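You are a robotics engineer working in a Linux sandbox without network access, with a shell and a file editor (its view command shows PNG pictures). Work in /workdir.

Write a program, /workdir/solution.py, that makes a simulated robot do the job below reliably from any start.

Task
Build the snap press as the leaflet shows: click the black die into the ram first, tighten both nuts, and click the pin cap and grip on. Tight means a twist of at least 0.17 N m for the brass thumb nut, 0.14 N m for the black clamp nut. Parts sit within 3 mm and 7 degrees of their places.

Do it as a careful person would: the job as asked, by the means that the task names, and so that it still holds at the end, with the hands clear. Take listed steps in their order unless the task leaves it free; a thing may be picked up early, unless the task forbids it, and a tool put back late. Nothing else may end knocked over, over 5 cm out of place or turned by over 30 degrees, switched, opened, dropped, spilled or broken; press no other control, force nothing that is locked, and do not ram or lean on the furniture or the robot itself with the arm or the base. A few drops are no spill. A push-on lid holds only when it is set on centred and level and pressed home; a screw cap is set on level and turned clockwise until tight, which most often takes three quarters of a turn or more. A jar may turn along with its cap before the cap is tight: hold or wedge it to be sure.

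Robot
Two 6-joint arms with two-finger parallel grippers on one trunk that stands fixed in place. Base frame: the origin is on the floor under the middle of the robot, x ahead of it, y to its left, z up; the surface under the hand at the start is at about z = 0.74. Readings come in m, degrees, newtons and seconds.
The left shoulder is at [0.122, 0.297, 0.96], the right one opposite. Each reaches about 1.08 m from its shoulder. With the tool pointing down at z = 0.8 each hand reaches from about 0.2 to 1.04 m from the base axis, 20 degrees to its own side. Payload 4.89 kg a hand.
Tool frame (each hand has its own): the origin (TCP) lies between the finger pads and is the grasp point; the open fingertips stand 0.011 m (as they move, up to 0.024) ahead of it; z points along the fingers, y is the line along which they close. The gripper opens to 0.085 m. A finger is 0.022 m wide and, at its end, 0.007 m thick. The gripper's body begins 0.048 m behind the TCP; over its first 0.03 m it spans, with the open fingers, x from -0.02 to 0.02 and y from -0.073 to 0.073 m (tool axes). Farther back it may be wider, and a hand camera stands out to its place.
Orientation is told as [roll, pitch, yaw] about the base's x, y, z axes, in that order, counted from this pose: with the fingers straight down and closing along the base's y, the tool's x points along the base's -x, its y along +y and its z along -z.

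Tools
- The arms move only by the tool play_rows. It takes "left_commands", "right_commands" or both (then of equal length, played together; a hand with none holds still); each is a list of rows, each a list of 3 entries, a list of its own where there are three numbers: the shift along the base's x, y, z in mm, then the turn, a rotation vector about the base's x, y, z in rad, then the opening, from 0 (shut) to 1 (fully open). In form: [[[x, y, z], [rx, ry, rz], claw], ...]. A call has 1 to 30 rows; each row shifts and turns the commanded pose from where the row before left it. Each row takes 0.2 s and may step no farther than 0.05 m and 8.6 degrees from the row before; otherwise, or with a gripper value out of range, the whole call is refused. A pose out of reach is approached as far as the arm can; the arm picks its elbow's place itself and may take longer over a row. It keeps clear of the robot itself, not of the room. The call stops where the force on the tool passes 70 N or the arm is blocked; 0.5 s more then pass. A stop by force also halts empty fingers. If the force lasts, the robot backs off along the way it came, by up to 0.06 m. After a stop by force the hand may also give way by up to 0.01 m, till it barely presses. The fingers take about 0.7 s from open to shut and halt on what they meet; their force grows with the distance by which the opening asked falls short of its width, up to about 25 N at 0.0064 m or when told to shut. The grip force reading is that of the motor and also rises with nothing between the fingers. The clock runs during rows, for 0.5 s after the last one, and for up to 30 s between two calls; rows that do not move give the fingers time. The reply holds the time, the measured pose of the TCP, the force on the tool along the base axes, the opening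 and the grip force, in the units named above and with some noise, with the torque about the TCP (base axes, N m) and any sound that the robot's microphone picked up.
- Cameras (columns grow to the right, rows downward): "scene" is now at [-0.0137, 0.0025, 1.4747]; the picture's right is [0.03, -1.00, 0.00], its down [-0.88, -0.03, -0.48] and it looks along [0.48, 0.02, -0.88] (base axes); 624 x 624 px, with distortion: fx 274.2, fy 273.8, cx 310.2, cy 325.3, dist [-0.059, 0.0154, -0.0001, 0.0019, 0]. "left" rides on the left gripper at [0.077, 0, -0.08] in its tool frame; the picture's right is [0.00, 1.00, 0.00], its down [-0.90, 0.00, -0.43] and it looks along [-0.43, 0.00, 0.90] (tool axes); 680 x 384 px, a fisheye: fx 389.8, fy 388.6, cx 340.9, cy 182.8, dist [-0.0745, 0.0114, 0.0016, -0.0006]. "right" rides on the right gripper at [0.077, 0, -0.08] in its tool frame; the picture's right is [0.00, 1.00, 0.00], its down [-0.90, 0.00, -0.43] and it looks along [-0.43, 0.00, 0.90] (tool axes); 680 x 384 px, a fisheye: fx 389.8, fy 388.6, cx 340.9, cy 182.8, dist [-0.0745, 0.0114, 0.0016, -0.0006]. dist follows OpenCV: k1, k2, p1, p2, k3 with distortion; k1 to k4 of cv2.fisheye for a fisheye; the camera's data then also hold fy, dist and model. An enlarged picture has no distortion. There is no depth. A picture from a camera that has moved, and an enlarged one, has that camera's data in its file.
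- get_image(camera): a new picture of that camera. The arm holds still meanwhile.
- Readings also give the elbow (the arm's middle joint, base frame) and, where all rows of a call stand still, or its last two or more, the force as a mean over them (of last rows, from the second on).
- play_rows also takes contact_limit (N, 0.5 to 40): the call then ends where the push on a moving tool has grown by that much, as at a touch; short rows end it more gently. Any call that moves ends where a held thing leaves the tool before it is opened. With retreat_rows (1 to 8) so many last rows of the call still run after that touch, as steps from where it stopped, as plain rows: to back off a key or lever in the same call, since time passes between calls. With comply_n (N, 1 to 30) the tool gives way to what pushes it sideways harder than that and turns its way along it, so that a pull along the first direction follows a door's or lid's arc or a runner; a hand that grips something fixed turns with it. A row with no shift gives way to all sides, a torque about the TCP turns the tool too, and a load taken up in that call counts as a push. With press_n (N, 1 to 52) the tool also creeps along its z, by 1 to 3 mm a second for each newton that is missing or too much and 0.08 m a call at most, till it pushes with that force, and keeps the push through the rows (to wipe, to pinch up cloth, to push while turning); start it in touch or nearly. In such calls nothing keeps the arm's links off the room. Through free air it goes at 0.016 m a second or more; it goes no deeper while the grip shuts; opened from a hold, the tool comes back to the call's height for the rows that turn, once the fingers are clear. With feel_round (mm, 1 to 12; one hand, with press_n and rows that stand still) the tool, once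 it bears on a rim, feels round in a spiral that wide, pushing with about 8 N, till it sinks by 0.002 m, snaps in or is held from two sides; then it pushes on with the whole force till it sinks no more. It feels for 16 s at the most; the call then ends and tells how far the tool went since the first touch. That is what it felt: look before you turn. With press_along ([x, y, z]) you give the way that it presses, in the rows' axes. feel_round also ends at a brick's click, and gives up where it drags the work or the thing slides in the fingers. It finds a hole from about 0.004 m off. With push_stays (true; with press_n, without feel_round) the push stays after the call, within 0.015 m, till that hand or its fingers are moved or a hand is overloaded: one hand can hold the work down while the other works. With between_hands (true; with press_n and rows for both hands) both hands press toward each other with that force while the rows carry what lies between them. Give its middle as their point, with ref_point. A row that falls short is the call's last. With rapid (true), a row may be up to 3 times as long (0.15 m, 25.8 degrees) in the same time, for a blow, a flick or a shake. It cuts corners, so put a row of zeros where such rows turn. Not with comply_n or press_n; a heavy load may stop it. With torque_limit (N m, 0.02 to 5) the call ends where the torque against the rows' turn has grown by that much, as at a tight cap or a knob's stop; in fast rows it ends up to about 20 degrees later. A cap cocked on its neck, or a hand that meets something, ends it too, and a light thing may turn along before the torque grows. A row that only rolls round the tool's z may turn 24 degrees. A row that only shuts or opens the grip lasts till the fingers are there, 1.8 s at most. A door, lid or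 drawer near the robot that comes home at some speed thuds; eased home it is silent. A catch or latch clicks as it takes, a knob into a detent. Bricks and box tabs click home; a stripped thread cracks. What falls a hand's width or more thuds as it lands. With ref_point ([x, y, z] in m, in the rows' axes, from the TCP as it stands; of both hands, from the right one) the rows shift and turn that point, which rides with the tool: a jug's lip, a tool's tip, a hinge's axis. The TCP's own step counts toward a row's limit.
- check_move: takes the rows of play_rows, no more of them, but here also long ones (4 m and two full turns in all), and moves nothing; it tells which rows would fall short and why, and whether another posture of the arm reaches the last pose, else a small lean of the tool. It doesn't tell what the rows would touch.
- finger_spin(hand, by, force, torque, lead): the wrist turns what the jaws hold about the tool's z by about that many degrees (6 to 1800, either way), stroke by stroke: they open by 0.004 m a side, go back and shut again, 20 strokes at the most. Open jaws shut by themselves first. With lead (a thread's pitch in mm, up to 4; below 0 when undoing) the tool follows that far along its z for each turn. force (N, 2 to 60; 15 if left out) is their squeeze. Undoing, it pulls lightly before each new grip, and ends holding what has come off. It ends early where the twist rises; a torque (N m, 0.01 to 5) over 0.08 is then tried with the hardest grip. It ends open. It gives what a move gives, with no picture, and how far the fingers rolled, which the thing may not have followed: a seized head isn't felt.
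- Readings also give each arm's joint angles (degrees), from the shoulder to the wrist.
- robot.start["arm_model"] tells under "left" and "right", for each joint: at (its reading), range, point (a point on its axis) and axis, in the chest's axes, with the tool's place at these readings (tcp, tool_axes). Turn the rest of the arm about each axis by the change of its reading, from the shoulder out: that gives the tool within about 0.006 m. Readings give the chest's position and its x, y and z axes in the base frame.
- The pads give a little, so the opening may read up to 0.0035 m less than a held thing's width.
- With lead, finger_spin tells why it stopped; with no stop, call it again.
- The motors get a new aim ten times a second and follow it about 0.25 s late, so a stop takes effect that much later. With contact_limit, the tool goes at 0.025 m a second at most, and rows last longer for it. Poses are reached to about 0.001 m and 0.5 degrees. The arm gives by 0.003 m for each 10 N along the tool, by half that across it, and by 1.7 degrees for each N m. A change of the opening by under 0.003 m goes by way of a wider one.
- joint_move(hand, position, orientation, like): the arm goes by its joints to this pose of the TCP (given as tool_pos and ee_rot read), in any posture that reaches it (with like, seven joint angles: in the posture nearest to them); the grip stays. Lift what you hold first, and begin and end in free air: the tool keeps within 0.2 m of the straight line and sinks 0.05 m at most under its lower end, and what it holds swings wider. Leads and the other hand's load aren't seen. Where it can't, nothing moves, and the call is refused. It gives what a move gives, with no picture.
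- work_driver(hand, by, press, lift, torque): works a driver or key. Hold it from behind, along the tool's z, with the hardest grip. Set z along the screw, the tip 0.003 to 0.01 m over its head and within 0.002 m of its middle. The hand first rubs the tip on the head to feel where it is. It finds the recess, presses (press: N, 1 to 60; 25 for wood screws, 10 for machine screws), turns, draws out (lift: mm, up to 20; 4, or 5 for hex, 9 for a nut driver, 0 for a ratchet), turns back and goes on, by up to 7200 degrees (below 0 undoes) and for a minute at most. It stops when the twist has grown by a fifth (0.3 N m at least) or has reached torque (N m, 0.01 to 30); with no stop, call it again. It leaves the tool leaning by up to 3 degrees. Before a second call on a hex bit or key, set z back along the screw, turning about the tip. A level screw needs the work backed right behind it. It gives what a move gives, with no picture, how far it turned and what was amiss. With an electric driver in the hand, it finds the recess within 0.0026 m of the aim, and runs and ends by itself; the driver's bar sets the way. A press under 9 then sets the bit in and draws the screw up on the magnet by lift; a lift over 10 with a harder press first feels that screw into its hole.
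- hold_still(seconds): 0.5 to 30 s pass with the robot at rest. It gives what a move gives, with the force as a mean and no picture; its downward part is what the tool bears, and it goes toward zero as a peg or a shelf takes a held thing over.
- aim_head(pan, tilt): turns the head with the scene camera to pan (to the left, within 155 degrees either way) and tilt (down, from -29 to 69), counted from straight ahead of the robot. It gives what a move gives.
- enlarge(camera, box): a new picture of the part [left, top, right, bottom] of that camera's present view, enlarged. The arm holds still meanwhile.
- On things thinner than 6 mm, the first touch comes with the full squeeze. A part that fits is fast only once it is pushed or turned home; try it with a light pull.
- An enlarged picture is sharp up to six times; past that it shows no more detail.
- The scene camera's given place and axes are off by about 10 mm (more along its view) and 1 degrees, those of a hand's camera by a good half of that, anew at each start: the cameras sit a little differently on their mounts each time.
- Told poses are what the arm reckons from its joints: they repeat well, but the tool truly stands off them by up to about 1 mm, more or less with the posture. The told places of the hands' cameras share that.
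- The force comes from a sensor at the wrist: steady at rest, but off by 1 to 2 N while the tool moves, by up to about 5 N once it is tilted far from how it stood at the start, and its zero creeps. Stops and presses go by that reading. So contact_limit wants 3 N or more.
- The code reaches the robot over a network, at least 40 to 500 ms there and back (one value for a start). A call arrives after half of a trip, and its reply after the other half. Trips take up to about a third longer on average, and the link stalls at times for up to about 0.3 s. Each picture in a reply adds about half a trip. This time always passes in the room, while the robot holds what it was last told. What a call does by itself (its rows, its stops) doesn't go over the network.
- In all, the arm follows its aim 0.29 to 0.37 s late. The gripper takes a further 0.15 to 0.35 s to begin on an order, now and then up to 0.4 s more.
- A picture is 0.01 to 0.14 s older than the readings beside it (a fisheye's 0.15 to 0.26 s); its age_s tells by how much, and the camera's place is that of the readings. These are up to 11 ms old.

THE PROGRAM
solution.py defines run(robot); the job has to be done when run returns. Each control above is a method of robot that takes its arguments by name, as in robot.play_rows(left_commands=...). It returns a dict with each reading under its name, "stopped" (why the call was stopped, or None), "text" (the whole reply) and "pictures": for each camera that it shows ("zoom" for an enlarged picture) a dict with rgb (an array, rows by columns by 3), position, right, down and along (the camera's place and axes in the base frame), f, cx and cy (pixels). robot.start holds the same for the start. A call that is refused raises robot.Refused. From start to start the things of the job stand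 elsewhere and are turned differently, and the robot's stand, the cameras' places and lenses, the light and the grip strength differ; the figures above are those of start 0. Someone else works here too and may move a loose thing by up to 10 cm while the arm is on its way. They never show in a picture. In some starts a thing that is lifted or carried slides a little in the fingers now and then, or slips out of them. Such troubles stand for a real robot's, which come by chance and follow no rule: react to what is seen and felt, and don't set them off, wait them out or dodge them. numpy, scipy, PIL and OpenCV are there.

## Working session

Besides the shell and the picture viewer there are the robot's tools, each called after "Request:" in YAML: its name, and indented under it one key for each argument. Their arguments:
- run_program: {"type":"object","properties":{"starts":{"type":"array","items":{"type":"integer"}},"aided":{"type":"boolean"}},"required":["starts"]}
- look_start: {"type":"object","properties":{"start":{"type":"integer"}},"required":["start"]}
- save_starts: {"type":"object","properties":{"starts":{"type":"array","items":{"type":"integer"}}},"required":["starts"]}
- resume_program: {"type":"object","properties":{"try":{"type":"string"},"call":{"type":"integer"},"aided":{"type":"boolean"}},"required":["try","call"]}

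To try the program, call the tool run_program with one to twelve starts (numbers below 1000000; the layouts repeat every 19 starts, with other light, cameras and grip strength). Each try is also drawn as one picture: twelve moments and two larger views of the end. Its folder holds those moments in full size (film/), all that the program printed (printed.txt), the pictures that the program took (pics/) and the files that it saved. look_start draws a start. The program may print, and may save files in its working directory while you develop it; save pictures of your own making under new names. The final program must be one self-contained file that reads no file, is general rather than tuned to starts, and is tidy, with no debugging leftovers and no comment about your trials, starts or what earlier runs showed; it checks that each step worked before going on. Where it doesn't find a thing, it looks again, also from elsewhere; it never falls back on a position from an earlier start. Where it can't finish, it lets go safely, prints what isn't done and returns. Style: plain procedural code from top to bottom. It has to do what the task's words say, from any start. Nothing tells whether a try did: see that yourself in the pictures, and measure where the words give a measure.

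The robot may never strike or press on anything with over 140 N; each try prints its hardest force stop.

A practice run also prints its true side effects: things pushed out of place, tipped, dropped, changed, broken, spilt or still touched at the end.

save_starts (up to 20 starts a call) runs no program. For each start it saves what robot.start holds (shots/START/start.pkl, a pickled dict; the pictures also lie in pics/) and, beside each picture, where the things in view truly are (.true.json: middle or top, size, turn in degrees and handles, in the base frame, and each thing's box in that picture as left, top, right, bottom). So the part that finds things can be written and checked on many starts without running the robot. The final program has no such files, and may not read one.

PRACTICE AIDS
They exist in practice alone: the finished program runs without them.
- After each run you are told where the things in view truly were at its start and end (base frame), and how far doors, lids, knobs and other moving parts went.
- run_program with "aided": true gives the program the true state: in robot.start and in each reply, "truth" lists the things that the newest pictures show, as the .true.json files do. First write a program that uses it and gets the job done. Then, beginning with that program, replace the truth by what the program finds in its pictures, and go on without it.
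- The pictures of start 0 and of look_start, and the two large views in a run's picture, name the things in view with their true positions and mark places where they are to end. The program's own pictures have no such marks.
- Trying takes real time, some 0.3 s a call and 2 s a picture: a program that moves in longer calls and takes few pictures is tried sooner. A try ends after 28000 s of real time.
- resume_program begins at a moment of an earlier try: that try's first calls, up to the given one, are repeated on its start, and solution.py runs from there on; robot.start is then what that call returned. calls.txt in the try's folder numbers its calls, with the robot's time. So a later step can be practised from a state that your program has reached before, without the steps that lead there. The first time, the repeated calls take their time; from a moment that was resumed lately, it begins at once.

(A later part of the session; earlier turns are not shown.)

```bash
cd /workdir; dev/brief.sh runs/046_start*
```

```text
=== runs/046_start0
 [212 519s] pinch ('thumb nut', 0.35700000000000004) 0.396 n=19
 [320 772s] confirm clamp nut v53 s 0.71 n 218 [ 51.17 -1.66 111.39] off seat [ 1.13 -1.7 1.39] tilt 0.4 yaw 54.1
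 [348 824s] pinch ('clamp nut', 0.29400000000000004) 0.359 n=18
 [494 1126s] sight head v80 s 0.22 n 35 d seat [ 0.09 -0.12 0. ] [0. 0. 0.52]
times [97, 37, 51, 41, 242, 53, 46, 207, 51, 43, 115, 265, 73, 49]
=== runs/046_start1
 [97 200s] confirm brass die v26 s 0.83 n 206 [-50.04 -2.6 19.29] off seat [ 0.01 -2.65 1.29] tilt 0.2 yaw -29.8
 [244 615s] pinch ('thumb nut', 0.35700000000000004) 0.368 n=18
 [360 896s] pinch ('clamp nut', 0.29400000000000004) 0.307 n=17
 [376 928s] sight head v56 s 0.43 n 132 d seat [ 0.75 -1.12 0.01] [0.01 0. 0.28]
 [405 989s] loose ram with die v61 l 1.08 moved 7.0 [-2.33 5.16 -1.5 ] at [ 39.6 194.71 13.94] tilt 94.1
 [429 1033s] push short 79.6 calls 4 aside [-0.55 0.54 -0.01] load [-0.51 0.27 6.19]
 [437 1063s] push short 2.2 calls 4 aside [-2.1 0.23 -0.04] load [-0.47 1.49 6.25]
 [441 1068s] confirm ram with die v67 s 0.86 n 153 [-52.42 -0.85 148.02] off seat [-2.29 0.8 2.01] tilt 0.1 yaw 150.9
TROUBLE 441 the ram with die does not sit in its place
 [620 1466s] confirm cap v97 s 0.93 n 128 [-12.88 14.16 157.36] off seat [0.18 0.44 2.02] tilt 1.5 yaw -80.5
times [112, 48, 42, 61, 300, 53, 57, 171, 54, 42, 226, 236, 66, 58]
=== runs/046_start11
 [134 264s] loose thumb nut v34 l 1.18 moved 78.4 [-13.41 77.26 -0.05] at [-134.49 -16.11 0.01] tilt 0.0
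 [221 529s] pinch ('thumb nut', 0.35700000000000004) 0.372 n=17
 [334 774s] pinch ('clamp nut', 0.29400000000000004) 0.307 n=17
 [384 863s] loose ram with die v60 l 1.14 moved 7.0 [ 2.59 -4.99 -2.03] at [-44.53 341.13 13.44] tilt 94.1
 [406 896s] push short 77.5 calls 4 aside [ 0.34 -0.13 0.01] load [ 0.53 -0.13 5.36]
times [89, 44, 72, 35, 244, 46, 48, 151, 47, 38, 119, 234, 64, 51]
=== runs/046_start15
 [165 360s] loose thumb nut v38 l 1.10 moved 53.1 [-26.79 45.83 -0.08] at [ 69.1 -316.33 0. ] tilt 0.0
 [189 400s] push short 9.0 calls 9 aside [-1.31 -0.15 -0. ] load [-1.71 -0.12 5.04]
 [226 584s] confirm thumb nut v43 s 0.85 n 178 [ -8.67 -43.5 23.99] off seat [-1.65 -1.54 2.99] tilt 0.1 yaw 18.9
TROUBLE 226 the thumb nut does not sit in its place
 [232 602s] loose thumb nut v44 l 0.75 moved 0.4 [0.25 0.31 0.06] at [ -8.42 -43.2 24.05] tilt 0.1
 [245 623s] confirm thumb nut v45 s 0.84 n 178 [ -8.65 -43.22 23.73] off seat [-1.6 -1.29 2.73] tilt 0.4 yaw 12.0
TROUBLE 245 the thumb nut does not sit in its place
 [251 640s] loose thumb nut v46 l 0.75 moved 0.2 [0.17 0.04 0.04] at [ -8.48 -43.19 23.77] tilt 0.4
 [264 662s] confirm thumb nut v47 s 0.83 n 178 [ -8.95 -43.4 23.8 ] off seat [-1.87 -1.45 2.8 ] tilt 0.5 yaw 12.6
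TROUBLE 264 the thumb nut does not sit in its place
 [268 672s] == 4 screw the thumb nut on False
times [108, 97, 66, 61, 340]
=== runs/046_start16
 [69 130s] confirm black die v21 s 0.86 n 67 [-187.33 411.57 57.95] off seat [ 0.27 -0.96 3.87] tilt 0.3 yaw -0.0
TROUBLE 69 the black die does not sit in its place
 [216 518s] pinch ('thumb nut', 0.35700000000000004) 0.370 n=19
 [331 780s] pinch ('clamp nut', 0.29400000000000004) 0.295 n=15
 [520 1136s] NOWAY right [ -95.86 -138.15 99.51] [-0.09 0. -1. ]
 [523 1143s] loose pin v82 l 0.76 moved 2.5 [-0.15 -0.33 -0.03] at [-154.98 -139.79 3.43] tilt 80.3
times [94, 43, 40, 45, 247, 50, 50, 167, 45, 40, 106, 250, 58, 49]
=== runs/046_start18
 [100 214s] loose edge guide v27 l 1.16 moved 6.5 [ 1.93 -0.16 -2.87] at [-160.89 135.55 -0.32] tilt 0.1
 [142 280s] loose thumb nut v35 l 1.16 moved 51.6 [-21.75 -46.79 -0.04] at [-234.14 -281.52 -9. ] tilt 0.0
 [250 586s] pinch ('thumb nut', 0.35700000000000004) 0.364 n=18
 [256 601s] loose head v45 l 1.15 moved 6.9 [ 0.22 -3.01 -0.11] at [-15.92 297.97 0.03] tilt 0.0
 [309 689s] push short 10.2 calls 8 aside [-0.98 -0.45 0. ] load [-1.7 -0.78 7.12]
 [318 702s] push short 10.5 calls 5 aside [-1.38 -1.05 0. ] load [-0.75 0.18 6.41]
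 [329 717s] push short 10.7 calls 6 aside [-1.58 -0.35 0. ] load [-0.38 -0.11 5.04]
 [338 730s] push short 13.7 calls 5 aside [-0.68 2.45 -0. ] load [-0.83 -0.52 6.75]
 [347 744s] push short 13.8 calls 5 aside [ 1.22 1.85 -0. ] load [-1.09 -0.43 6.88]
 [356 757s] push short 13.8 calls 5 aside [ 2.22 -0.15 -0. ] load [-1.08 -0.44 7.08]
 [365 771s] push short 13.6 calls 5 aside [ 1.02 -1.85 -0. ] load [-0.93 -0.6 6.91]
 [369 776s] slid clamp nut False off [-1.53 -2. 17.23] origin [ 49.45 -1.53 127.21] load [-0.23 -0.03 -0.45]
 [388 800s] push short 10.3 calls 7 aside [-1.07 -0.81 0. ] load [-0.59 -0.95 5.01]
 [396 812s] push short 10.3 calls 4 aside [-1.37 -0.41 0. ] load [-0.23 0.02 5.18]
 [405 825s] push short 10.5 calls 5 aside [-0.97 0.09 0. ] load [-1.2 -1.38 6.54]
 [414 838s] push short 13.2 calls 5 aside [ 0.63 2.09 -0. ] load [ 0.95 -0.61 6.69]
 [423 852s] push short 13.2 calls 5 aside [ 1.43 0.89 -0. ] load [-0.91 -0.26 7.02]
 [432 866s] push short 13.5 calls 5 aside [ 2.03 -0.91 -0. ] load [-0.71 -0.13 6.89]
 [441 879s] push short 13.6 calls 5 aside [ 0.93 -2.21 -0. ] load [-0.55 -0.69 7. ]
 [445 885s] slid clamp nut False off [-1.18 -0.28 17.43] origin [ 49.94 0.36 127.41] load [ 0.06 -0.03 -0.25]
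 [462 906s] push short 10.0 calls 5 aside [-0.63 -0.71 0. ] load [-1.8 -0.55 6.76]
 [471 920s] push short 10.8 calls 5 aside [-1.23 -1.41 0. ] load [ 1.44 -0.49 6.5 ]
 [480 933s] push short 13.4 calls 5 aside [-1.83 1.08 0. ] load [-1.01 -0.41 6.82]
 [488 946s] push short 13.5 calls 5 aside [-0.73 2.98 -0. ] load [-0.82 0.12 6.95]
 [497 959s] push short 13.4 calls 5 aside [ 1.87 1.18 -0. ] load [-0.77 -0.28 7.05]
 [506 972s] push short 13.5 calls 5 aside [ 1.87 -0.32 -0. ] load [-0.69 -0.19 6.98]
 [514 985s] push short 10.3 calls 4 aside [-0.63 -0.91 0. ] load [-1.46 0.27 5.06]
 [518 990s] slid clamp nut False off [-1.7 -1.83 14.37] origin [ 49.43 -0.85 124.37] load [0.11 0.3 0.19]
 [533 1007s] push short 9.8 calls 5 aside [-0.45 -0.91 0. ] load [-1.66 -0.7 6.45]
 [543 1022s] push short 10.9 calls 6 aside [-1.35 -1.31 0. ] load [ 1.9 -1.53 6.2 ]
 [552 1035s] push short 13.4 calls 5 aside [-1.25 1.79 0. ] load [-1.11 -0.56 6.39]
 [561 1048s] push short 13.6 calls 5 aside [ 1.05 1.59 -0. ] load [-0.7 -0.06 7.06]
 [570 1062s] push short 13.6 calls 5 aside [ 2.55 0.59 -0. ] load [-0.78 -0.14 6.91]
 [581 1079s] push short 10.6 calls 7 aside [-0.25 -0.81 0. ] load [-2.17 -0.02 6.55]
 [593 1096s] push short 10.5 calls 8 aside [-0.65 -1.41 0. ] load [-0.58 0.54 5.89]
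 [597 1101s] slid clamp nut False off [-2.41 -1.18 14.58] origin [ 48.87 -0.18 124.59] load [ 0.1 -0.19 -0.23]
 [615 1122s] push short 10.4 calls 8 aside [-1.04 -1.1 0. ] load [-1.03 -1. 6.82]
 [624 1136s] push short 10.3 calls 5 aside [-0.74 -1.7 0. ] load [-0.46 -0.09 6.39]
 [634 1150s] push short 10.9 calls 6 aside [-1.34 -1.21 0. ] load [-0.6 -1.36 6.67]
 [643 1164s] push short 13.9 calls 5 aside [-0.34 1.99 -0. ] load [-0.93 -0.81 6.64]
 [652 1177s] push short 13.8 calls 5 aside [ 1.96 1.89 -0. ] load [-0.68 -0.76 6.88]
 [661 1191s] push short 13.7 calls 5 aside [ 1.66 0.29 -0. ] load [-0.45 -0.55 7.06]
 [673 1209s] push short 10.8 calls 8 aside [-0.64 -1.31 0. ] load [0.2 1.99 6.44]
 [677 1214s] slid clamp nut False off [-0.84 -2.32 13.92] origin [ 50.7 -1.13 123.93] load [ 0.19 -0.59 -0.4 ]
 [694 1235s] push short 13.5 calls 5 aside [ 0.93 0.58 -0. ] load [-0.96 0.17 6.75]
 [702 1247s] push short 10.4 calls 4 aside [-1.47 -1.82 0. ] load [-0.55 0.67 5.26]
 [711 1260s] push short 13.7 calls 5 aside [-1.47 0.58 0. ] load [-0.9 -0.27 6.77]
 [719 1272s] push short 13.8 calls 4 aside [-0.87 2.38 -0. ] load [-0.39 0.34 5.18]
 [727 1285s] push short 14.0 calls 4 aside [ 2.23 1.18 -0. ] load [-0.29 0.22 5.12]
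 [735 1297s] push short 13.6 calls 4 aside [ 2.53 -0.92 -0. ] load [-0.48 0.05 5.13]
 [744 1311s] push short 10.7 calls 5 aside [-0.87 -1.52 0. ] load [-1.32 -0.58 6.83]
 [748 1316s] slid clamp nut False off [-1.74 -1.34 14.62] origin [ 50.11 -0.45 124.61] load [-0.25 0.23 0.23]
TROUBLE 749 the clamp nut does not go into its place
 [749 1318s] ASIDE clamp nut
 [816 1490s] confirm clamp nut v78 s 0.68 n 218 [ 51.62 0.7 111.22] off seat [1.66 0.65 1.22] tilt 0.3 yaw 54.2
 [841 1537s] pinch ('clamp nut', 0.29400000000000004) 0.318 n=15
 [1000 1852s] loose lever v104 l 0.92 moved 6.9 [2.18 0.21 2.86] at [ 66.84 277.94 13.85] tilt 3.4
times [104, 48, 56, 48, 282, 50, 45, 859, 46, 45, 140, 236, 73, 50]
=== runs/046_start2
 [215 538s] pinch ('thumb nut', 0.35700000000000004) 0.398 n=18
 [323 794s] pinch ('clamp nut', 0.29400000000000004) 0.302 n=12
times [98, 49, 65, 56, 222, 49, 56, 159, 41, 37, 116, 255, 63, 57]
=== runs/046_start3
 [225 524s] pinch ('thumb nut', 0.35700000000000004) 0.372 n=19
 [240 553s] in hand head v39 l 0.97 mid [-10.5 0.57 71.31] d [2.4 0.18 4.43] [-0.16 2.99 0.04] op 27.2 Fz -4.4 tool [-0.2 0.01 0.05]
 [267 600s] in hand clamp nut v44 l 1.03 mid [ 0.16 -0.03 23.51] d [ 0.61 -0.03 5.64] [ 0.04 -0.92 0.01] op 31.9 Fz -0.2 tool [0.08 0.02 0.23]
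 [311 732s] confirm clamp nut v48 s 0.69 n 218 [ 50.19 -1.83 111.91] off seat [ 0.27 -1.85 1.91] tilt 0.5 yaw 54.6
 [333 776s] pinch ('clamp nut', 0.29400000000000004) 0.318 n=12
 [347 804s] play_rows left {} at [-49.18 25.84 179.83] F [-0.1 0.9 -0.6] M [-0.14 -0.03 0. ] op 14.0 {'stopped': 'stopped in row 20 (left hand): the held thing left', 'heard': 'thud'}
LOST spring 14.0
 [347 804s] SEEK ['spring']
 [358 813s] sought {'spring': ([-30.0, 145.0, -1.0], 0, 1.17)}
LOST ram with die 16.8
 [422 940s] loose ram with die v70 l 0.82 moved 12.3 [ 6.38 -7.02 -0.04] at [ 48.29 180.42 13.68] tilt 94.1
times [97, 48, 45, 55, 228, 52, 52, 157, 43, 80, 144, 255, 73, 48]
=== runs/046_start6
 [47 99s] SEEK ['edge guide']
 [61 123s] sought {'edge guide': ([-80.0, 397.0, 2.0], 3, 1.1)}
 [129 262s] confirm brass die v39 s 0.79 n 206 [-49.9 -2. 17.85] off seat [ 0.07 -2. -0.15] tilt 0.1 yaw 45.1
 [228 569s] confirm thumb nut v49 s 0.82 n 178 [ -7.68 -44.17 21.41] off seat [-0.67 -2.2 0.41] tilt 0.2 yaw 18.1
 [256 621s] pinch ('thumb nut', 0.35700000000000004) 0.371 n=18
 [302 709s] sight frame v59 s 0.46 n 165 d seat [ 0.85 -0.04 -0.01] [0.01 0.01 0. ]
 [311 722s] push short 10.7 calls 4 aside [0.08 0.16 0. ] load [-0.25 -0.71 5.3 ]
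 [318 734s] push short 10.5 calls 4 aside [-0.52 2.86 0. ] load [-0.4 0.05 5.3 ]
 [326 747s] push short 10.9 calls 4 aside [ 0.88 1.06 -0. ] load [-0.16 -0.26 5.29]
 [335 762s] push short 10.6 calls 5 aside [ 2.18 0.26 -0. ] load [-0.26 1.78 6.9 ]
 [377 906s] confirm clamp nut v61 s 0.65 n 218 [ 50.81 -2.58 110.34] off seat [ 0.81 -2.63 0.34] tilt 0.4 yaw 54.4
 [404 958s] pinch ('clamp nut', 0.29400000000000004) 0.339 n=18
 [444 1050s] play_rows left {} at [-115.18 -133.26 59.45] F [0.09 0.03 1.98] M [ 0.21 0.11 -0.04] op 7.9 {'stopped': 'stopped in row 13 (left hand): the held thing left', 'heard': 'thud'}
LOST ram with die 7.9
 [444 1050s] SEEK ['ram with die']
 [455 1060s] sought {'ram with die': ([-90.0, -171.0, 14.0], 94, 0.86)}
 [673 1494s] confirm cap v112 s 0.93 n 128 [-13.13 14.94 156.21] off seat [0.33 1.12 2.43] tilt 1.0 yaw -102.1
times [124, 72, 68, 65, 242, 51, 57, 229, 51, 46, 123, 288, 80, 51]
=== runs/046_start7
 [294 753s] pinch ('thumb nut', 0.35700000000000004) 0.365 n=17
 [301 772s] loose head v50 l 1.15 moved 14.6 [ 3.41 -3.78 -0.88] at [ 98.18 478.51 -6.58] tilt 7.8
 [381 973s] confirm clamp nut v61 s 0.70 n 218 [ 50.93 2.3 111.26] off seat [0.91 2.26 1.26] tilt 0.3 yaw 50.7
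 [408 1024s] pinch ('clamp nut', 0.29400000000000004) 0.355 n=18
times [108, 44, 251, 75, 225, 51, 62, 159, 51, 45, 109, 225, 70, 55]
```

```bash
cd /workdir; grep -n "clamp nut" runs/046_start18/log.txt | cut -c1-260; grep -h "push short" runs/046_start*/log.txt | awk '{print $5}' | sort -n | uniq -c | awk '$2>5' | tr '\n' ';'
```

```text
74:  [277 633s] plan clamp nut (2.5, [('right', 40), ('right', 0)]) 0.2s
75:  [283 649s] loose clamp nut v51 l 1.01 moved 4.5 [ 2.12 -2.7   0.3 ] at [  13.83 -436.21   -1.24] tilt 36.7
76:  [289 657s] in hand clamp nut v52 l 1.00 mid [-0.   -0.35 18.65] d [ 0.4  -0.35  0.65] [-0.06  1.63  0.  ] op 31.5 Fz -1.0 tool [ 0.26  0.63 -0.13]
77:  [289 657s] vantage clamp nut [20.59 28.3   0.  ] tool z [ 0.01  0.02 -1.  ] x [-0.59 -0.81 -0.02]
78:  [293 668s] in hand clamp nut v53 l 1.00 mid [-0.01 -0.53 18.86] d [-0.01 -0.18  0.22] [-0.05  0.38  0.  ] op 31.5 Fz 0.1 tool [ 0.3  -1.    0.13]
80:  [297 671s] in hand clamp nut v55 l 0.89 mid [ 0.06 -0.67 18.97] d [ 0.07 -0.14  0.11] [-0.05  0.12  0.  ] op 31.5 Fz -0.1 tool [ 0.25 -0.46  0.2 ]
102:  [369 776s] slid clamp nut False off [-1.53 -2.   17.23] origin [ 49.45  -1.53 127.21] load [-0.23 -0.03 -0.45]
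103:  [370 778s] vantage clamp nut [22.05 27.18  0.  ] tool z [ 0.02  0.02 -1.  ] x [-0.63 -0.78 -0.03]
104:  [373 781s] in hand clamp nut v56 l 1.02 mid [ 0.31 -0.76 19.36] d [ 0.26 -0.1   0.39] [-0.   -0.46 -0.01] op 31.9 Fz -0.0 tool [ 0.16 -0.3   0.3 ]
106:  [377 784s] in hand clamp nut v58 l 0.92 mid [ 0.3  -0.98 19.46] d [-0.01 -0.21  0.1 ] [ 0.01 -0.21 -0.  ] op 31.9 Fz -0.1 tool [ 0.16 -0.6  -0.02]
128:  [445 885s] slid clamp nut False off [-1.18 -0.28 17.43] origin [ 49.94   0.36 127.41] load [ 0.06 -0.03 -0.25]
129:  [446 886s] vantage clamp nut [22.05 27.18  0.  ] tool z [ 0.01  0.01 -1.  ] x [-0.63 -0.78 -0.02]
130:  [449 890s] in hand clamp nut v59 l 1.00 mid [ 0.46 -1.05 19.84] d [ 0.16 -0.07  0.38] [-0.    1.43  0.  ] op 31.9 Fz -0.1 tool [ 0.12 -0.24 -0.28]
132:  [453 893s] in hand clamp nut v61 l 0.91 mid [ 0.45 -1.17 20.01] d [-0.01 -0.12  0.17] [ 0.   0.3 -0. ] op 31.9 Fz -0.2 tool [ 0.12 -0.11 -0.14]
154:  [518 990s] slid clamp nut False off [-1.7  -1.83 14.37] origin [ 49.43  -0.85 124.37] load [0.11 0.3  0.19]
155:  [519 991s] vantage clamp nut [22.05 27.18  0.  ] tool z [ 0.03  0.04 -1.  ] x [-0.63 -0.78 -0.05]
156:  [522 995s] in hand clamp nut v62 l 1.02 mid [ 0.69 -1.23 20.41] d [ 0.25 -0.05  0.39] [-0.02 -0.13  0.  ] op 31.9 Fz -0.0 tool [ 0.27 -0.15 -0.11]
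158:  [526 997s] in hand clamp nut v64 l 0.93 mid [ 0.59 -1.28 20.57] d [-0.1  -0.05  0.17] [-0.03  0.14  0.  ] op 31.9 Fz -0.1 tool [-0.23  0.   -0.03]
180:  [597 1101s] slid clamp nut False off [-2.41 -1.18 14.58] origin [ 48.87  -0.18 124.59] load [ 0.1  -0.19 -0.23]
181:  [598 1103s] vantage clamp nut [22.05 27.18  0.  ] tool z [ 0.03  0.04 -1.  ] x [-0.63 -0.78 -0.05]
182:  [601 1106s] in hand clamp nut v65 l 1.00 mid [ 1.11 -1.29 20.81] d [ 0.52 -0.01  0.23] [-0.01 -0.33  0.  ] op 31.9 Fz -0.2 tool [-0.16 -0.09 -0.11]
184:  [605 1108s] in hand clamp nut v67 l 0.93 mid [ 1.16 -1.32 20.82] d [ 0.05 -0.04  0.01] [ 0.01 -0.17 -0.  ] op 31.9 Fz -0.2 tool [ 0.18 -0.26  0.24]
206:  [677 1214s] slid clamp nut False off [-0.84 -2.32 13.92] origin [ 50.7   -1.13 123.93] load [ 0.19 -0.59 -0.4 ]
207:  [678 1216s] vantage clamp nut [20.59 28.3   0.  ] tool z [ 0.03  0.03 -1.  ] x [-0.59 -0.81 -0.04]
208:  [681 1219s] in hand clamp nut v68 l 0.97 mid [ 1.55 -1.3  21.26] d [0.39 0.03 0.44] [-0.01  0.46  0.  ] op 31.9 Fz -0.0 tool [ 0.18 -0.32  0.33]
210:  [685 1222s] in hand clamp nut v70 l 0.91 mid [ 1.68 -1.33 21.31] d [ 0.13 -0.03  0.05] [-0.    0.02  0.  ] op 31.9 Fz -0.1 tool [-0.1  -0.07  0.18]
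232:  [748 1316s] slid clamp nut False off [-1.74 -1.34 14.62] origin [ 50.11  -0.45 124.61] load [-0.25  0.23  0.23]
233:TROUBLE 749 the clamp nut does not go into its place
239:    ("screw the clamp nut on", lambda: screw_on("clamp nut", 1.25)),
246:RuntimeError: the clamp nut does not go into its place
247:  [749 1318s] ASIDE clamp nut
248:  [753 1326s] in hand clamp nut v71 l 0.99 mid [ 1.87 -1.23 21.52] d [0.19 0.1  0.21] [-0.    0.19  0.  ] op 31.9 Fz -0.7 tool [-0.04  1.5  -0.48]
249:  [759 1336s] loose clamp nut v72 l 1.03 moved 2.9 [ 1.57 -2.41 -0.01] at [ -27.06 -341.86    0.07] tilt 0.0
250:  [761 1344s] plan clamp nut (0.8, [('right', 0), ('right', 0)]) 0.1s
251:  [764 1349s] loose clamp nut v73 l 0.88 moved 0.4 [ 0.39 -0.09 -0.03] at [ -26.67 -341.95    0.04] tilt 0.0
252:  [770 1357s] in hand clamp nut v74 l 1.05 mid [-0.34 -0.83 17.5 ] d [ 0.08 -0.83 -0.34] [-0.06 -0.6   0.  ] op 31.9 Fz -0.3 tool [-0.41  0.13 -0.  ]
253:  [770 1357s] vantage clamp nut [20.59 28.3   0.  ] tool z [-0.   -0.01 -1.  ] x [-0.59 -0.81  0.01]
254:  [773 1364s] in hand clamp nut v75 l 1.06 mid [-0.22 -1.03 17.32] d [ 0.12 -0.19 -0.17] [-0.01 -0.49 -0.  ] op 31.9 Fz 0.2 tool [ 0.08 -0.3   0.1 ]
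256:  [777 1367s] in hand clamp nut v77 l 0.91 mid [-0.17 -1.13 17.37] d [ 0.05 -0.1   0.05] [-0.03  0.28 -0.  ] op 31.9 Fz 0.1 tool [ 0.19 -0.32 -0.15]
259:  [785 1378s] slid clamp nut True off [0.12 0.43 7.98] origin [ 51.97   1.45 117.99] load [-0.21  0.07  0.41]
262:  [816 1490s] confirm clamp nut v78 s 0.68 n 218 [ 51.62   0.7  111.22] off seat [1.66 0.65 1.22] tilt 0.3 yaw 54.2
263:  [817 1492s] == 7 screw the clamp nut on True
266:  [841 1537s] pinch ('clamp nut', 0.29400000000000004) 0.318 0,5/-1,6 4,10/0,10 3,14/-1,14 3,18/-2,19 7,24/0,23 8,29/1,27 8,29/1,29 9,29/3,29 11,31/3,29 11,29/4,29 11,29/5,29 12,29/6,29 13,30/7,31 4,9/5,9 0,0/-0,-0
267:  [842 1538s] == 8 tighten the clamp nut True
      1 6.2;      1 6.4;      1 6.5;      2 6.6;      1 6.8;      3 6.9;      1 7.3;      1 7.6;      1 7.9;      2 8.0;      1 8.1;      1 8.2;      1 8.4;      1 8.6;      1 9.0;      1 9.8;      1 10.0;      1 10.2;      4 10.3;      2 10.4;      4 10.5;      2 10.6;      3 10.7;      2 10.8;      3 10.9;      2 13.2;      3 13.4;      4 13.5;      5 13.6;      3 13.7;      4 13.8;      1 13.9;      1 14.0;      1 77.5;      1 79.6;
```

```bash
cd /workdir; cat src/40_arm.py; cat dev/show.py dev/all.py
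```

```text
# ---------------------------------------------------------------- the arms and the room they need

def arm_sizes(model, chest):
    point, axis = np.array(model["point"]) * 1000, np.array(model["axis"])
    span = lambda i, j: np.linalg.norm(np.cross(point[j] - point[i], axis[1]))
    return dict(base=point[0] + chest, aside=abs((point[5] - point[0]) @ axis[1]), upper=span(1, 3), fore=span(3, 4),
                wrist=np.linalg.norm(point[6] - point[5] - axis[6] * ((point[6] - point[5]) @ axis[6])),
                tool=abs((np.array(model["tcp"]) * 1000 - point[5]) @ axis[6]))


def posture(hand, T):
    """For tool poses (..., 4, 4): how many degrees the joints have to spare, the last joint's angle, and balls along the arm."""
    arm, mirror = S["arm"][hand], np.array([1, -SIDE[hand], 1])
    x, z = T[..., :3, 0] * mirror, T[..., :3, 2] * mirror
    w = (T[..., :3, 3] - arm["base"]) * mirror - arm["tool"] * z
    far = np.hypot(w[..., 0], w[..., 1])
    pan = np.arctan2(w[..., 1], w[..., 0]) - np.arcsin(np.minimum(arm["aside"] / far, 1))
    out = np.stack([np.cos(pan), np.sin(pan), 0 * pan], -1)
    n = np.cross(Z, out)
    a = unit(np.cross(n, z))
    w1 = w + arm["wrist"] * a - arm["aside"] * n
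    reach = np.linalg.norm(w1, axis=-1)
    elbow = np.arccos(np.clip((reach ** 2 - arm["upper"] ** 2 - arm["fore"] ** 2) / (2 * arm["upper"] * arm["fore"]), -1, 1))
    lift = np.arctan2((w1 * out).sum(-1), w1[..., 2]) - np.arctan2(arm["fore"] * np.sin(elbow), arm["upper"] + arm["fore"] * np.cos(elbow))
    last = np.degrees(np.arctan2((np.cross(a, x) * z).sum(-1), (a * x).sum(-1)))
    nod, twist = wrap(np.degrees(np.arctan2((z * out).sum(-1), z[..., 2]) - lift - elbow) - 45), np.degrees(np.arcsin((z * n).sum(-1)))
    spare = np.min([np.degrees(elbow) - 16, 158 - np.degrees(elbow), nod + 135, 70 - twist, twist + 56, 172 - abs(last),
                    (far - arm["aside"] - 25) / 2, np.degrees(lift) + 50], axis=0)
    bend = arm["upper"] * (np.sin(lift)[..., None] * out + np.cos(lift)[..., None] * Z)
    balls = np.stack([w + 55 * z, w, w + 50 * a, w + 100 * a, w1 + 65 * n, w1, 0.85 * w1 + 0.15 * bend, 0.7 * w1 + 0.3 * bend], -2)
    balls = balls * mirror + arm["base"]
    trunk, shoulder = (np.linalg.norm(balls[..., :2] - at, axis=-1).min(-1) for at in (0, S["arm"][OTHER[hand]]["base"][:2]))
    return np.min([spare, (trunk - 135) / 2, (shoulder - 305) / 2], axis=0), last, balls


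def tip(opening):
    """How far the fingertips stand ahead of the TCP."""
    return np.sqrt(57.15 ** 2 - (opening / 2 - 5.1) ** 2) - 32.6


def gripper(opening):
    """Boxes (low, high corners) round the half of the gripper with y > 0; the first one is the pad."""
    g, t = opening / 2, tip(opening)
    return np.array([[[-11, g, t - 37.5], [11, g + 7, t]], [[-9.5, g, t - 34], [9.5, g + 14, t - 6]],
                     [[-14, g, t - 42], [14, g + 17, t - 33]], [[-17, g, t - 56], [17, min(g + 39, 77), t - 41]],
                     [[-20, min(g, 12), -50], [20, min(g + 48, 77), t - 55]], [[-20, 0, -96], [20, min(g + 58, 75), -48]],
                     [[-38, 0, -150], [38, 38, -100]], [[-57, 0, -122], [-28, 18, -80]], [[38, 0, -130], [64, 10, -108]],
                     [[60, 0, -118], [101, 22, -81]]])


def finger_mesh(hand, T):
    """Triangles round the fingers with the tool at T, to tell what they hide."""
    boxes = gripper(max(opening_of(hand), S["width"][hand]) + 0.4)[:6]
    sides = [box(low[0], high[0], *sorted(side * np.array([low[1], high[1]])), low[2], high[2]) for low, high in boxes for side in (1, -1)]
    return apply(T, join(*sides)["tri"])


def corners(low, high):
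    return np.stack([np.where([i & 1, i & 2, i & 4], high, low) for i in range(8)], -2).reshape(-1, 3)


def box_gap(points, low, high):
    """The least distance from any of the points to any of the boxes."""
    if not len(points):
        return 99.0
    gap = np.maximum(np.maximum(low[:, None] - points, points - high[:, None]), 0)
    return np.sqrt(np.einsum("bpi,bpi->bp", gap, gap).min())


def floor(points, rim=1):
    """The height of the board, or of the table beside it, under the points."""
    local = apply(inv(S["press"]), points)
    return S["press"][2, 3] - 9.0 * ((abs(local[..., 0] + 30) > 140 + rim) | (abs(local[..., 1]) > 430 + rim))


def headroom(T, opening, count):
    """How far the gripper's first count boxes, or all but its pads, are above the board or table, for tool poses (..., 4, 4)."""
    boxes = gripper(opening)[:count] if count else gripper(opening)[1:]
    points = corners(boxes[:, 0], boxes[:, 1])
    points = np.vstack([points, points * [1, -1, 1]]) @ np.swapaxes(T[..., :3, :3], -1, -2) + T[..., None, :3, 3]
    return (points[..., 2] - floor(points)).min(-1)


def arm_cloud(hand, T, opening):
    """Points on the gripper and the wrist with the tool at T, and on what the hand holds."""
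    half = np.vstack([np.stack(np.meshgrid(*[np.linspace(a, b, int((b - a) / 12) + 2) for a, b in zip(low, high)]), -1).reshape(-1, 3)
                      for low, high in gripper(opening)])
    balls = posture(hand, T)[2][:, None] + 55 * unit(np.random.default_rng(0).normal(size=(80, 3)))
    load = [apply(T @ H, PARTS[name]["cloud"]) for name, H in filter(None, [S["held"][hand]])]
    return np.vstack([apply(T, half), apply(T, half * [1, -1, 1]), balls.reshape(-1, 3)] + load)


def obstacles(*but, hand=None):
    """Points on everything that stands on the table, but for the named parts, and on a hand (by default the one that has to stay)."""
    clouds = [apply(S["press"], S["fixed"]), S["stand"]] + [apply(T, S["paper"]) for T in S["leaflets"]]
    clouds += [arm_cloud(h, tool(h), opening_of(h)) for h in filter(None, [hand or S["busy"]])]
    return np.vstack(clouds + [apply(T, PARTS[name]["cloud"]) for name, T in S["at"].items() if name not in but])


def clearance(hand, T, opening, cloud, load=None):
    """The least gap between the cloud and the gripper, the wrist and a load given as (part's name, its pose in the tool)."""
    local = apply(inv(T), cloud)
    local = local[(np.abs(local - [20, 0, -55]) < [115, 110, 130]).all(1)]
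    local[:, 1] = np.abs(local[:, 1])
    boxes = gripper(opening)
    gap = box_gap(local, boxes[:, 0], boxes[:, 1])
    balls = posture(hand, T)[2]
    tall = cloud[cloud[:, 2] > balls[:, 2].min() - 95][::3]
    gap = min(gap, box_gap(tall, balls, balls) - 62 if len(tall) else 99, balls[:, 2].min() - S["press"][2, 3] - 62)
    if load:
        shape, P = PARTS[load[0]], T @ load[1]
        lowest = apply(P, corners(shape["low"], shape["high"]))[:, 2].min() - S["press"][2, 3]
        gap = min(gap, lowest, box_gap(apply(inv(P), cloud), shape["low"][None], shape["high"][None]))
    return gap


# ---------------------------------------------------------------- moving

def order(name, **arguments):
    reply = getattr(S["robot"], name)(**arguments)
    if "left_tool_pos" in reply:
        S["reading"] = reply
    for sound in re.findall("snap|pop", str(reply.get("heard"))):
        S["clicked"] = sound == "snap"
    return reply


def tool(hand):
    roll_pitch_yaw = Rotation.from_euler("xyz", S["reading"][hand + "_ee_rot"], degrees=True)
    return pose(np.array(S["reading"][hand + "_tool_pos"]) * 1000, roll_pitch_yaw.as_matrix() @ DOWN)


def opening_of(hand):
    return S["reading"][hand + "_opening"] * 1000


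def force_on(hand):
    return np.array(S["reading"].get(hand + "_mean force", S["reading"][hand + "_ft_force"]), float)


def rows_along(hand, path, stride=np.inf, twist=np.inf):
    rows, last = [], S["aim"][hand]
    for T in path:
        shift, spin = T[:3, 3].round(1) - last[:3, 3].round(1), rotvec(T[:3, :3] @ last[:3, :3].T)
        n = int(max(np.linalg.norm(shift) / stride, np.degrees(np.linalg.norm(spin)) / twist)) + 1
        steps = np.diff(np.outer(np.arange(n + 1) / n, shift).round(1), axis=0).round(1)
        rows += [[step.tolist(), (spin / n).tolist(), S["claw"][hand] / 85] for step in steps]
        last = T
    return rows


def play(hand, path, stride=45, twist=8.4, rest=1, **options):
    """Moves the tool through the poses and stays there for rest rows; returns the last reply."""
    rows = rows_along(hand, path + path[-1:] * rest, stride, twist)
    for i in range(0, len(rows), 30):
        reply = order("play_rows", **{hand + "_commands": rows[i:i + 30]}, **options)
        if reply["stopped"]:
            break
    S["aim"][hand] = tool(hand) if reply["stopped"] or "press_n" in options else path[-1]
    return reply


def set_claw(hand, opening):
    S["claw"][hand] = float(np.clip(opening, 0, 85))
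    return play(hand, [S["aim"][hand]], rest=0)


def shift_by(hand, by, stride=15, **options):
    return play(hand, [shifted(S["aim"][hand], by)], stride, **options)


def move_both(by):
    """Shifts both tools at once, each by its own step, and lets them come to rest."""
    goals = {hand: shifted(S["aim"][hand], by[hand]) for hand in HANDS}
    reply = order("play_rows", **{hand + "_commands": rows_along(hand, [goals[hand]] * 3) for hand in HANDS})
    S["aim"] = {hand: tool(hand) for hand in HANDS} if reply["stopped"] else goals


def settle(hand, goal, way):
    """Brings the held part to where the tool pose goal puts it, coming to it along the way that it is to go on."""
    name, H = S["held"][hand]
    for _ in range(3):
        play(hand, [shifted(goal, -3 * way), shifted(goal, -1.5 * way), goal], stride=10, twist=3, rest=2)
        S["aim"][hand] = tool(hand)
        if np.linalg.norm(np.cross(box_of(name, tool(hand) @ H) - box_of(name, goal @ H), way), axis=1).max() < 0.5:
            break


def between(hand, A, B, long_way, bowed):
    """Poses from A to B, with the tool's lean and its turn about the vertical changing evenly."""
    lean = [rotvec(swing(-Z, T[:3, 2])) for T in (A, B)]
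    yaw = [heading(-Rotation.from_rotvec(-v).apply(T[:3, 0])) for v, T in zip(lean, (A, B))]
    sweep = wrap(yaw[1] - yaw[0])
    sweep -= 360 * np.sign(sweep) * long_way
    base = S["arm"][hand]["base"]
    a, b = A[:3, 3] - base, B[:3, 3] - base
    n = int(max(np.linalg.norm(b - a) / 30, abs(sweep) / 16, np.degrees(np.linalg.norm(lean[1] - lean[0])) / 8)) + 1
    path = []
    for s in np.arange(1, n + 1) / n:
        place = a + s * (b - a)
        if bowed:
            far = (1 - s) * np.hypot(*a[:2]) + s * np.hypot(*b[:2])
            place = far * level(heading(a) + s * wrap(heading(b) - heading(a))) + place[2] * Z
        path.append(pose(base + place, Rotation.from_rotvec(lean[0] + s * (lean[1] - lean[0])).as_matrix() @ turn(Z, yaw[0] + s * sweep) @ DOWN))
    return path


def reachable(hand, path):
    """Asks the robot whether the arm gets along the path without meeting the robot itself."""
    kept = [path[i] for i in np.unique(np.linspace(len(path) - 1, 0, min(len(path), 24)).astype(int))]
    try:
        return "fall short" not in order("check_move", **{hand + "_commands": rows_along(hand, kept)})["text"]
    except S["robot"].Refused:
        return False


def column(T, a, b):
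    """T at heights from a, which is left out, to b."""
    return [shifted(T, (h - T[2, 3]) * Z) for h in np.linspace(a, b, int(abs(b - a) / 30 + 0.999) + 1)[1:]]


def routes(hand, goal, cloud):
    """Clear ways from here to the goal, the plainest first: straight up or down, across, and straight down or up."""
    start, load = S["aim"][hand], S["held"][hand]
    opening, (low, top) = max(S["claw"][hand], opening_of(hand)), sorted([start[2, 3], goal[2, 3]])
    for height in [top, *np.arange(top + 22, S["press"][2, 3] + 420, 22), *np.arange(top - 40, low, -40)]:
        A, B = shifted(start, (height - start[2, 3]) * Z), shifted(goal, (height - goal[2, 3]) * Z)
        first, last = column(start, start[2, 3], height), column(goal, height, goal[2, 3])
        free = [A] + first * bool(height < start[2, 3]) + last * bool(height < goal[2, 3])
        margin = 14 if first or last else min(14, clearance(hand, A, opening, cloud, load) - 1, clearance(hand, B, opening, cloud, load) - 1)
        for long_way, bowed in ((0, 0), (1, 0), (0, 1), (1, 1)):
            over = between(hand, A, B, long_way, bowed)
            spare, roll, _ = posture(hand, np.array([start] + first + over + last))
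            if spare[1:].min() < min(-2, spare[0] - 1) or np.abs(np.diff(roll)).max() > 90:
                continue
            if all(clearance(hand, T, opening, cloud, load) >= max(margin, 3) for T in free + over) \
                    and all(clearance(hand, T, opening, cloud) > 0.5 for T in first + last):
                yield first + [A] * bool(first) + over + [B] * bool(last) + last
                break


def travel(hand, goal):
    """Takes the hand to the goal, clear of everything; False if there is no way."""
    load = S["held"][hand]
    cloud = obstacles(hand=OTHER[hand])
    for _, path in zip(range(3), routes(hand, goal, cloud)):
        if reachable(hand, path):
            reply = play(hand, path, stride=32 if load else 45, rest=2)
            S["aim"][hand] = tool(hand)
            if reply["stopped"] or np.linalg.norm(tool(hand)[:3, 3] - goal[:3, 3]) > 6:
                raise RuntimeError(f"the {hand} hand stopped on its way: {reply['stopped']}")
            return True
    return False


def edge_away(hand):
    """Moves a hand that is hemmed in a little way, to where it has most room; False if it cannot."""
    start, cloud, opening = S["aim"][hand], obstacles(hand=OTHER[hand]), max(S["claw"][hand], opening_of(hand))
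    room = lambda T: min(clearance(hand, T, opening, cloud, S["held"][hand]), 10 * posture(hand, T)[0] + 20)
    best = room(start), None
    for way in [Z, -start[:3, 2]] + [unit(level(yaw) + up * Z) for yaw in range(0, 360, 45) for up in (0, 0.7)]:
        gaps = [room(shifted(start, by * way)) for by in (0, 10, 25, 45, 70)]
        if min(gaps) > min(gaps[0], 6) - 1 and gaps[-1] > best[0]:
            best = gaps[-1], way
    return best[1] is not None and not shift_by(hand, 70 * best[1], 20)["stopped"]


def get_to(hand, goal):
    """As travel, if need be after edging away or by a detour; a goal with no way to it is barred to the planner."""
    inward = unit((S["arm"][hand]["base"] - goal[:3, 3]) * [1, 1, 0])
    detours = shifted(goal, 110 * inward + 60 * Z), pose([440, SIDE[hand] * 300, S["press"][2, 3] + 340], DOWN)
    if travel(hand, goal) or (edge_away(hand) and travel(hand, goal)) or any(travel(hand, T) and travel(hand, goal) for T in detours):
        return True
    S["barred"].append((hand, goal))
    return False


def can_finish(hand, goal):
    """Whether the arm gets the last bit of the way, straight to the goal; if not, the goal is barred."""
    if reachable(hand, between(hand, S["aim"][hand], goal, False, False)):
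        return True
    S["barred"].append((hand, goal))
    return False


def go(hand, goal):
    if not get_to(hand, goal):
        raise RuntimeError(f"the {hand} hand finds no clear way")


def park(hand):
    """Takes a hand out of the way of the other one and of the scene camera."""
    goal = pose([480, SIDE[hand] * 690, S["press"][2, 3] + 340], DOWN)
    if hand != S["busy"] and np.linalg.norm(tool(hand)[:3, 3] - goal[:3, 3]) > 20:
        go(hand, goal)


# ---------------------------------------------------------------- taking pictures

def told_pose(picture):
    u, _, v = np.linalg.svd(np.array([picture["right"], picture["down"], picture["along"]], float).T)
    return pose(np.array(picture["position"], float) * 1000, u @ v)


def view_of(camera, picture):
    """A picture with its camera's corrected pose and, for a hand's camera, the pose of the tool."""
    told = told_pose(picture)
    view = dict(camera=camera, rgb=picture["rgb"], told=told, T=told @ S["fix"][camera], soft=[], model=picture.get("model"),
                dist=picture.get("dist"), f=picture["f"], fy=picture.get("fy", picture["f"]), cx=picture["cx"] - 0.5, cy=picture["cy"] - 0.5)
    if camera in HANDS:
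        off = inv(tool(camera) @ S["mount"][camera]) @ told
        S["mount"][camera] = S["mount"][camera] @ nudged(np.eye(4), 0.15 * np.r_[off[:3, 3], rotvec(off[:3, :3])])
        view["tool"] = told @ inv(S["mount"][camera])
    return view


def whole_view(camera):
    S["lens"][camera] = view_of(camera, order("get_image", camera=camera)["pictures"][camera])
    return dict(S["lens"][camera], soft=[])


def lens_at(camera, T=None):
    """The camera's whole view, without a new picture, as it is now or with the tool at T."""
    told = S["lens"][camera]["told"] if camera == "scene" else (tool(camera) if T is None else T) @ S["mount"][camera]
    return dict(S["lens"][camera], T=told @ S["fix"][camera])


def close_view(camera, points, margin=8):
    """An enlarged picture that takes in the points."""
    lens = lens_at(camera)
    h, w = lens["rgb"].shape[:2]
    uv = project(lens, points).clip(0, [w, h])
    half = np.clip(np.ptp(uv, axis=0).max() / 2 + margin, w / 12, h / 2)
    u, v = ((uv.min(0) + uv.max(0)) / 2).clip(half, [w - half, h - half])
    reply = order("enlarge", camera=camera, box=[int(u - half), int(v - half), int(u - half) + int(2 * half), int(v - half) + int(2 * half)])
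    return view_of(camera, reply["pictures"]["zoom"])


def viewpoint(hand, target, distance, yaw, slant):
    """The tool pose from which its camera looks at the target, heading yaw, slant degrees off the vertical."""
    mount = S["mount"][hand]
    R = turn(Z, yaw) @ turn(Y, angle(mount[:3, 2], Z) - slant) @ DOWN
    return pose(target - R @ (mount[:3, 3] + distance * mount[:3, 2]), R)


def begin(robot):
    start = robot.start
    S.clear()
    S.update(robot=robot, reading=start, at={}, leaflets=[], mat={}, held=dict.fromkeys(HANDS), width=dict.fromkeys(HANDS, 0),
             press=pose([500, 0, TABLE + 9]), grasps={}, idle={}, taken={}, barred=[], busy=None, clicked=False,
             fix={camera: np.eye(4) for camera in HANDS + ("scene",)})
    S["aim"] = {hand: tool(hand) for hand in HANDS}
    S["claw"] = {hand: min(opening_of(hand), 85) for hand in HANDS}
    S["arm"] = {hand: arm_sizes(start["arm_model"][hand], np.array(start["chest position"]) * 1000) for hand in HANDS}
    S["mount"] = {hand: inv(tool(hand)) @ told_pose(start["pictures"][hand]) for hand in HANDS}
    S["lens"] = {camera: view_of(camera, picture) for camera, picture in start["pictures"].items()}
    rim = BOARD["point"][BOARD["point"][:, 2] > -0.1][::2]
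    S["paper"], S["stand"] = surface(LEAFLET, 14), surface(STAND, 20)
    S["fixed"] = np.vstack([surface(FRAME, 3.5), surface(FITTINGS, 3.0), rim])


exec(open('dev/all.py').read())
import sys
d=sys.argv[1]; ids=[int(a) for a in sys.argv[2:]]; M=pickle.load(open(d+'/marks.pkl','rb')); ims=[]
if ids: M=[m for i in ids for m in ([m for m in M if m[0]==i] or [(i,None,None,'')])]
M=M[-18:]; size=520 if len(M)<=3 else 390 if len(M)<=8 else 260
for i,n,T,t in M:
    v=loadv(f'{d}/v{i}'); ims.append(label(draw(v,[(FRAME if n=='frame' else PARTS[n]['shape'],T)] if n else [],size,None),f'v{i} {n} {t}'))
tile(ims,min(len(ims),1560//size))
import glob as _g
for _f in sorted(_g.glob('/workdir/src/*.py'))+['/workdir/dev/devkit.py']: exec(compile(open(_f).read(),_f,'exec'))
```

```bash
cd /workdir; sed -n 74,103p runs/046_start18/log.txt | cut -c1-250; python3 dev/show.py runs/046_start18 51 52 53 55 56 70 74 77
```

```text
  [277 633s] plan clamp nut (2.5, [('right', 40), ('right', 0)]) 0.2s
  [283 649s] loose clamp nut v51 l 1.01 moved 4.5 [ 2.12 -2.7   0.3 ] at [  13.83 -436.21   -1.24] tilt 36.7
  [289 657s] in hand clamp nut v52 l 1.00 mid [-0.   -0.35 18.65] d [ 0.4  -0.35  0.65] [-0.06  1.63  0.  ] op 31.5 Fz -1.0 tool [ 0.26  0.63 -0.13]
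  [289 657s] vantage clamp nut [20.59 28.3   0.  ] tool z [ 0.01  0.02 -1.  ] x [-0.59 -0.81 -0.02]
  [293 668s] in hand clamp nut v53 l 1.00 mid [-0.01 -0.53 18.86] d [-0.01 -0.18  0.22] [-0.05  0.38  0.  ] op 31.5 Fz 0.1 tool [ 0.3  -1.    0.13]
  [294 668s] sight frame v54 s 0.88 n 178 d seat [ 0.98  0.47 -0.02] [-0.01  0.02  0.01]
  [297 671s] in hand clamp nut v55 l 0.89 mid [ 0.06 -0.67 18.97] d [ 0.07 -0.14  0.11] [-0.05  0.12  0.  ] op 31.5 Fz -0.1 tool [ 0.25 -0.46  0.2 ]
  [302 679s] play_rows right {'contact_limit': 5} at [ 49.93   0.41 151.17] F [0.1 0.4 0.4] M [-0.11  0.14 -0.01] op 31.5 {'stopped': 'stopped in row 6 (right hand): the force on the to'}
  [309 689s] push short 10.2 calls 8 aside [-0.98 -0.45  0.  ] load [-1.7  -0.78  7.12]
  [313 694s] play_rows right {'contact_limit': 4} at [ 47.73  -0.89 152.57] F [0.2 0.9 0.3] M [-0.12  0.03 -0.01] op 31.5 {}
  [314 696s] play_rows right {'contact_limit': 5} at [ 48.53  -0.59 149.17] F [0.7 0.9 0.6] M [-0.09  0.04  0.  ] op 31.5 {'stopped': 'stopped in row 7 (right hand): the force on the to'}
  [318 702s] push short 10.5 calls 5 aside [-1.38 -1.05  0.  ] load [-0.75  0.18  6.41]
  [323 708s] play_rows right {'contact_limit': 4} at [ 47.63   0.71 153.27] F [0.4 0.7 0.1] M [-0.08  0.07 -0.02] op 31.5 {}
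  [324 710s] play_rows right {'contact_limit': 5} at [ 48.53   0.11 150.57] F [ 0.5  0.5 -0.6] M [-0.06  0.07 -0.02] op 31.9 {'stopped': 'stopped in row 6 (right hand): the force on the to'}
  [329 717s] push short 10.7 calls 6 aside [-1.58 -0.35  0.  ] load [-0.38 -0.11  5.04]
  [333 723s] play_rows right {'contact_limit': 4} at [ 49.02   2.61 152.77] F [ 0.2  0.3 -0.2] M [-0.03  0.02 -0.01] op 31.9 {}
  [334 725s] play_rows right {'contact_limit': 5} at [ 49.02   2.61 152.27] F [0.5 1.  0.5] M [-0.11  0.05 -0.01] op 31.9 {'stopped': 'stopped in row 6 (right hand): the force on the to'}
  [338 730s] push short 13.7 calls 5 aside [-0.68  2.45 -0.  ] load [-0.83 -0.52  6.75]
  [342 736s] play_rows right {'contact_limit': 4} at [ 51.03   2.32 155.97] F [0.3 0.6 0.1] M [-0.07  0.04 -0.03] op 31.9 {}
  [343 738s] play_rows right {'contact_limit': 5} at [ 51.23   2.32 152.37] F [0.1 0.6 0.7] M [-0.05  0.02 -0.02] op 31.9 {'stopped': 'stopped in row 7 (right hand): the force on the to'}
  [347 744s] push short 13.8 calls 5 aside [ 1.22  1.85 -0.  ] load [-1.09 -0.43  6.88]
  [351 749s] play_rows right {'contact_limit': 4} at [ 51.93   0.22 155.87] F [ 0.8  0.8 -0.1] M [-0.09  0.11 -0.03] op 31.9 {}
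  [352 752s] play_rows right {'contact_limit': 5} at [ 52.13   0.22 152.37] F [-0.2  0.9  0.9] M [-0.11 -0.01 -0.01] op 31.9 {'stopped': 'stopped in row 9 (right hand): the force on the to'}
  [356 757s] push short 13.8 calls 5 aside [ 2.22 -0.15 -0.  ] load [-1.08 -0.44  7.08]
  [360 763s] play_rows right {'contact_limit': 4} at [ 51.13  -1.68 155.87] F [ 0.6  1.  -0.1] M [-0.13  0.1  -0.02] op 31.9 {}
  [361 766s] play_rows right {'contact_limit': 5} at [ 50.93  -1.48 152.17] F [0.4 0.5 0.6] M [-0.06  0.05 -0.01] op 31.9 {'stopped': 'stopped in row 9 (right hand): the force on the to'}
  [365 771s] push short 13.6 calls 5 aside [ 1.02 -1.85 -0.  ] load [-0.93 -0.6   6.91]
  [369 776s] play_rows right {'contact_limit': 4} at [ 48.63  -1.49 155.67] F [ 0.   0.7 -0.4] M [-0.06  0.   -0.03] op 31.9 {}
  [369 776s] slid clamp nut False off [-1.53 -2.   17.23] origin [ 49.45  -1.53 127.21] load [-0.23 -0.03 -0.45]
  [370 778s] vantage clamp nut [22.05 27.18  0.  ] tool z [ 0.02  0.02 -1.  ] x [-0.63 -0.78 -0.03]
```

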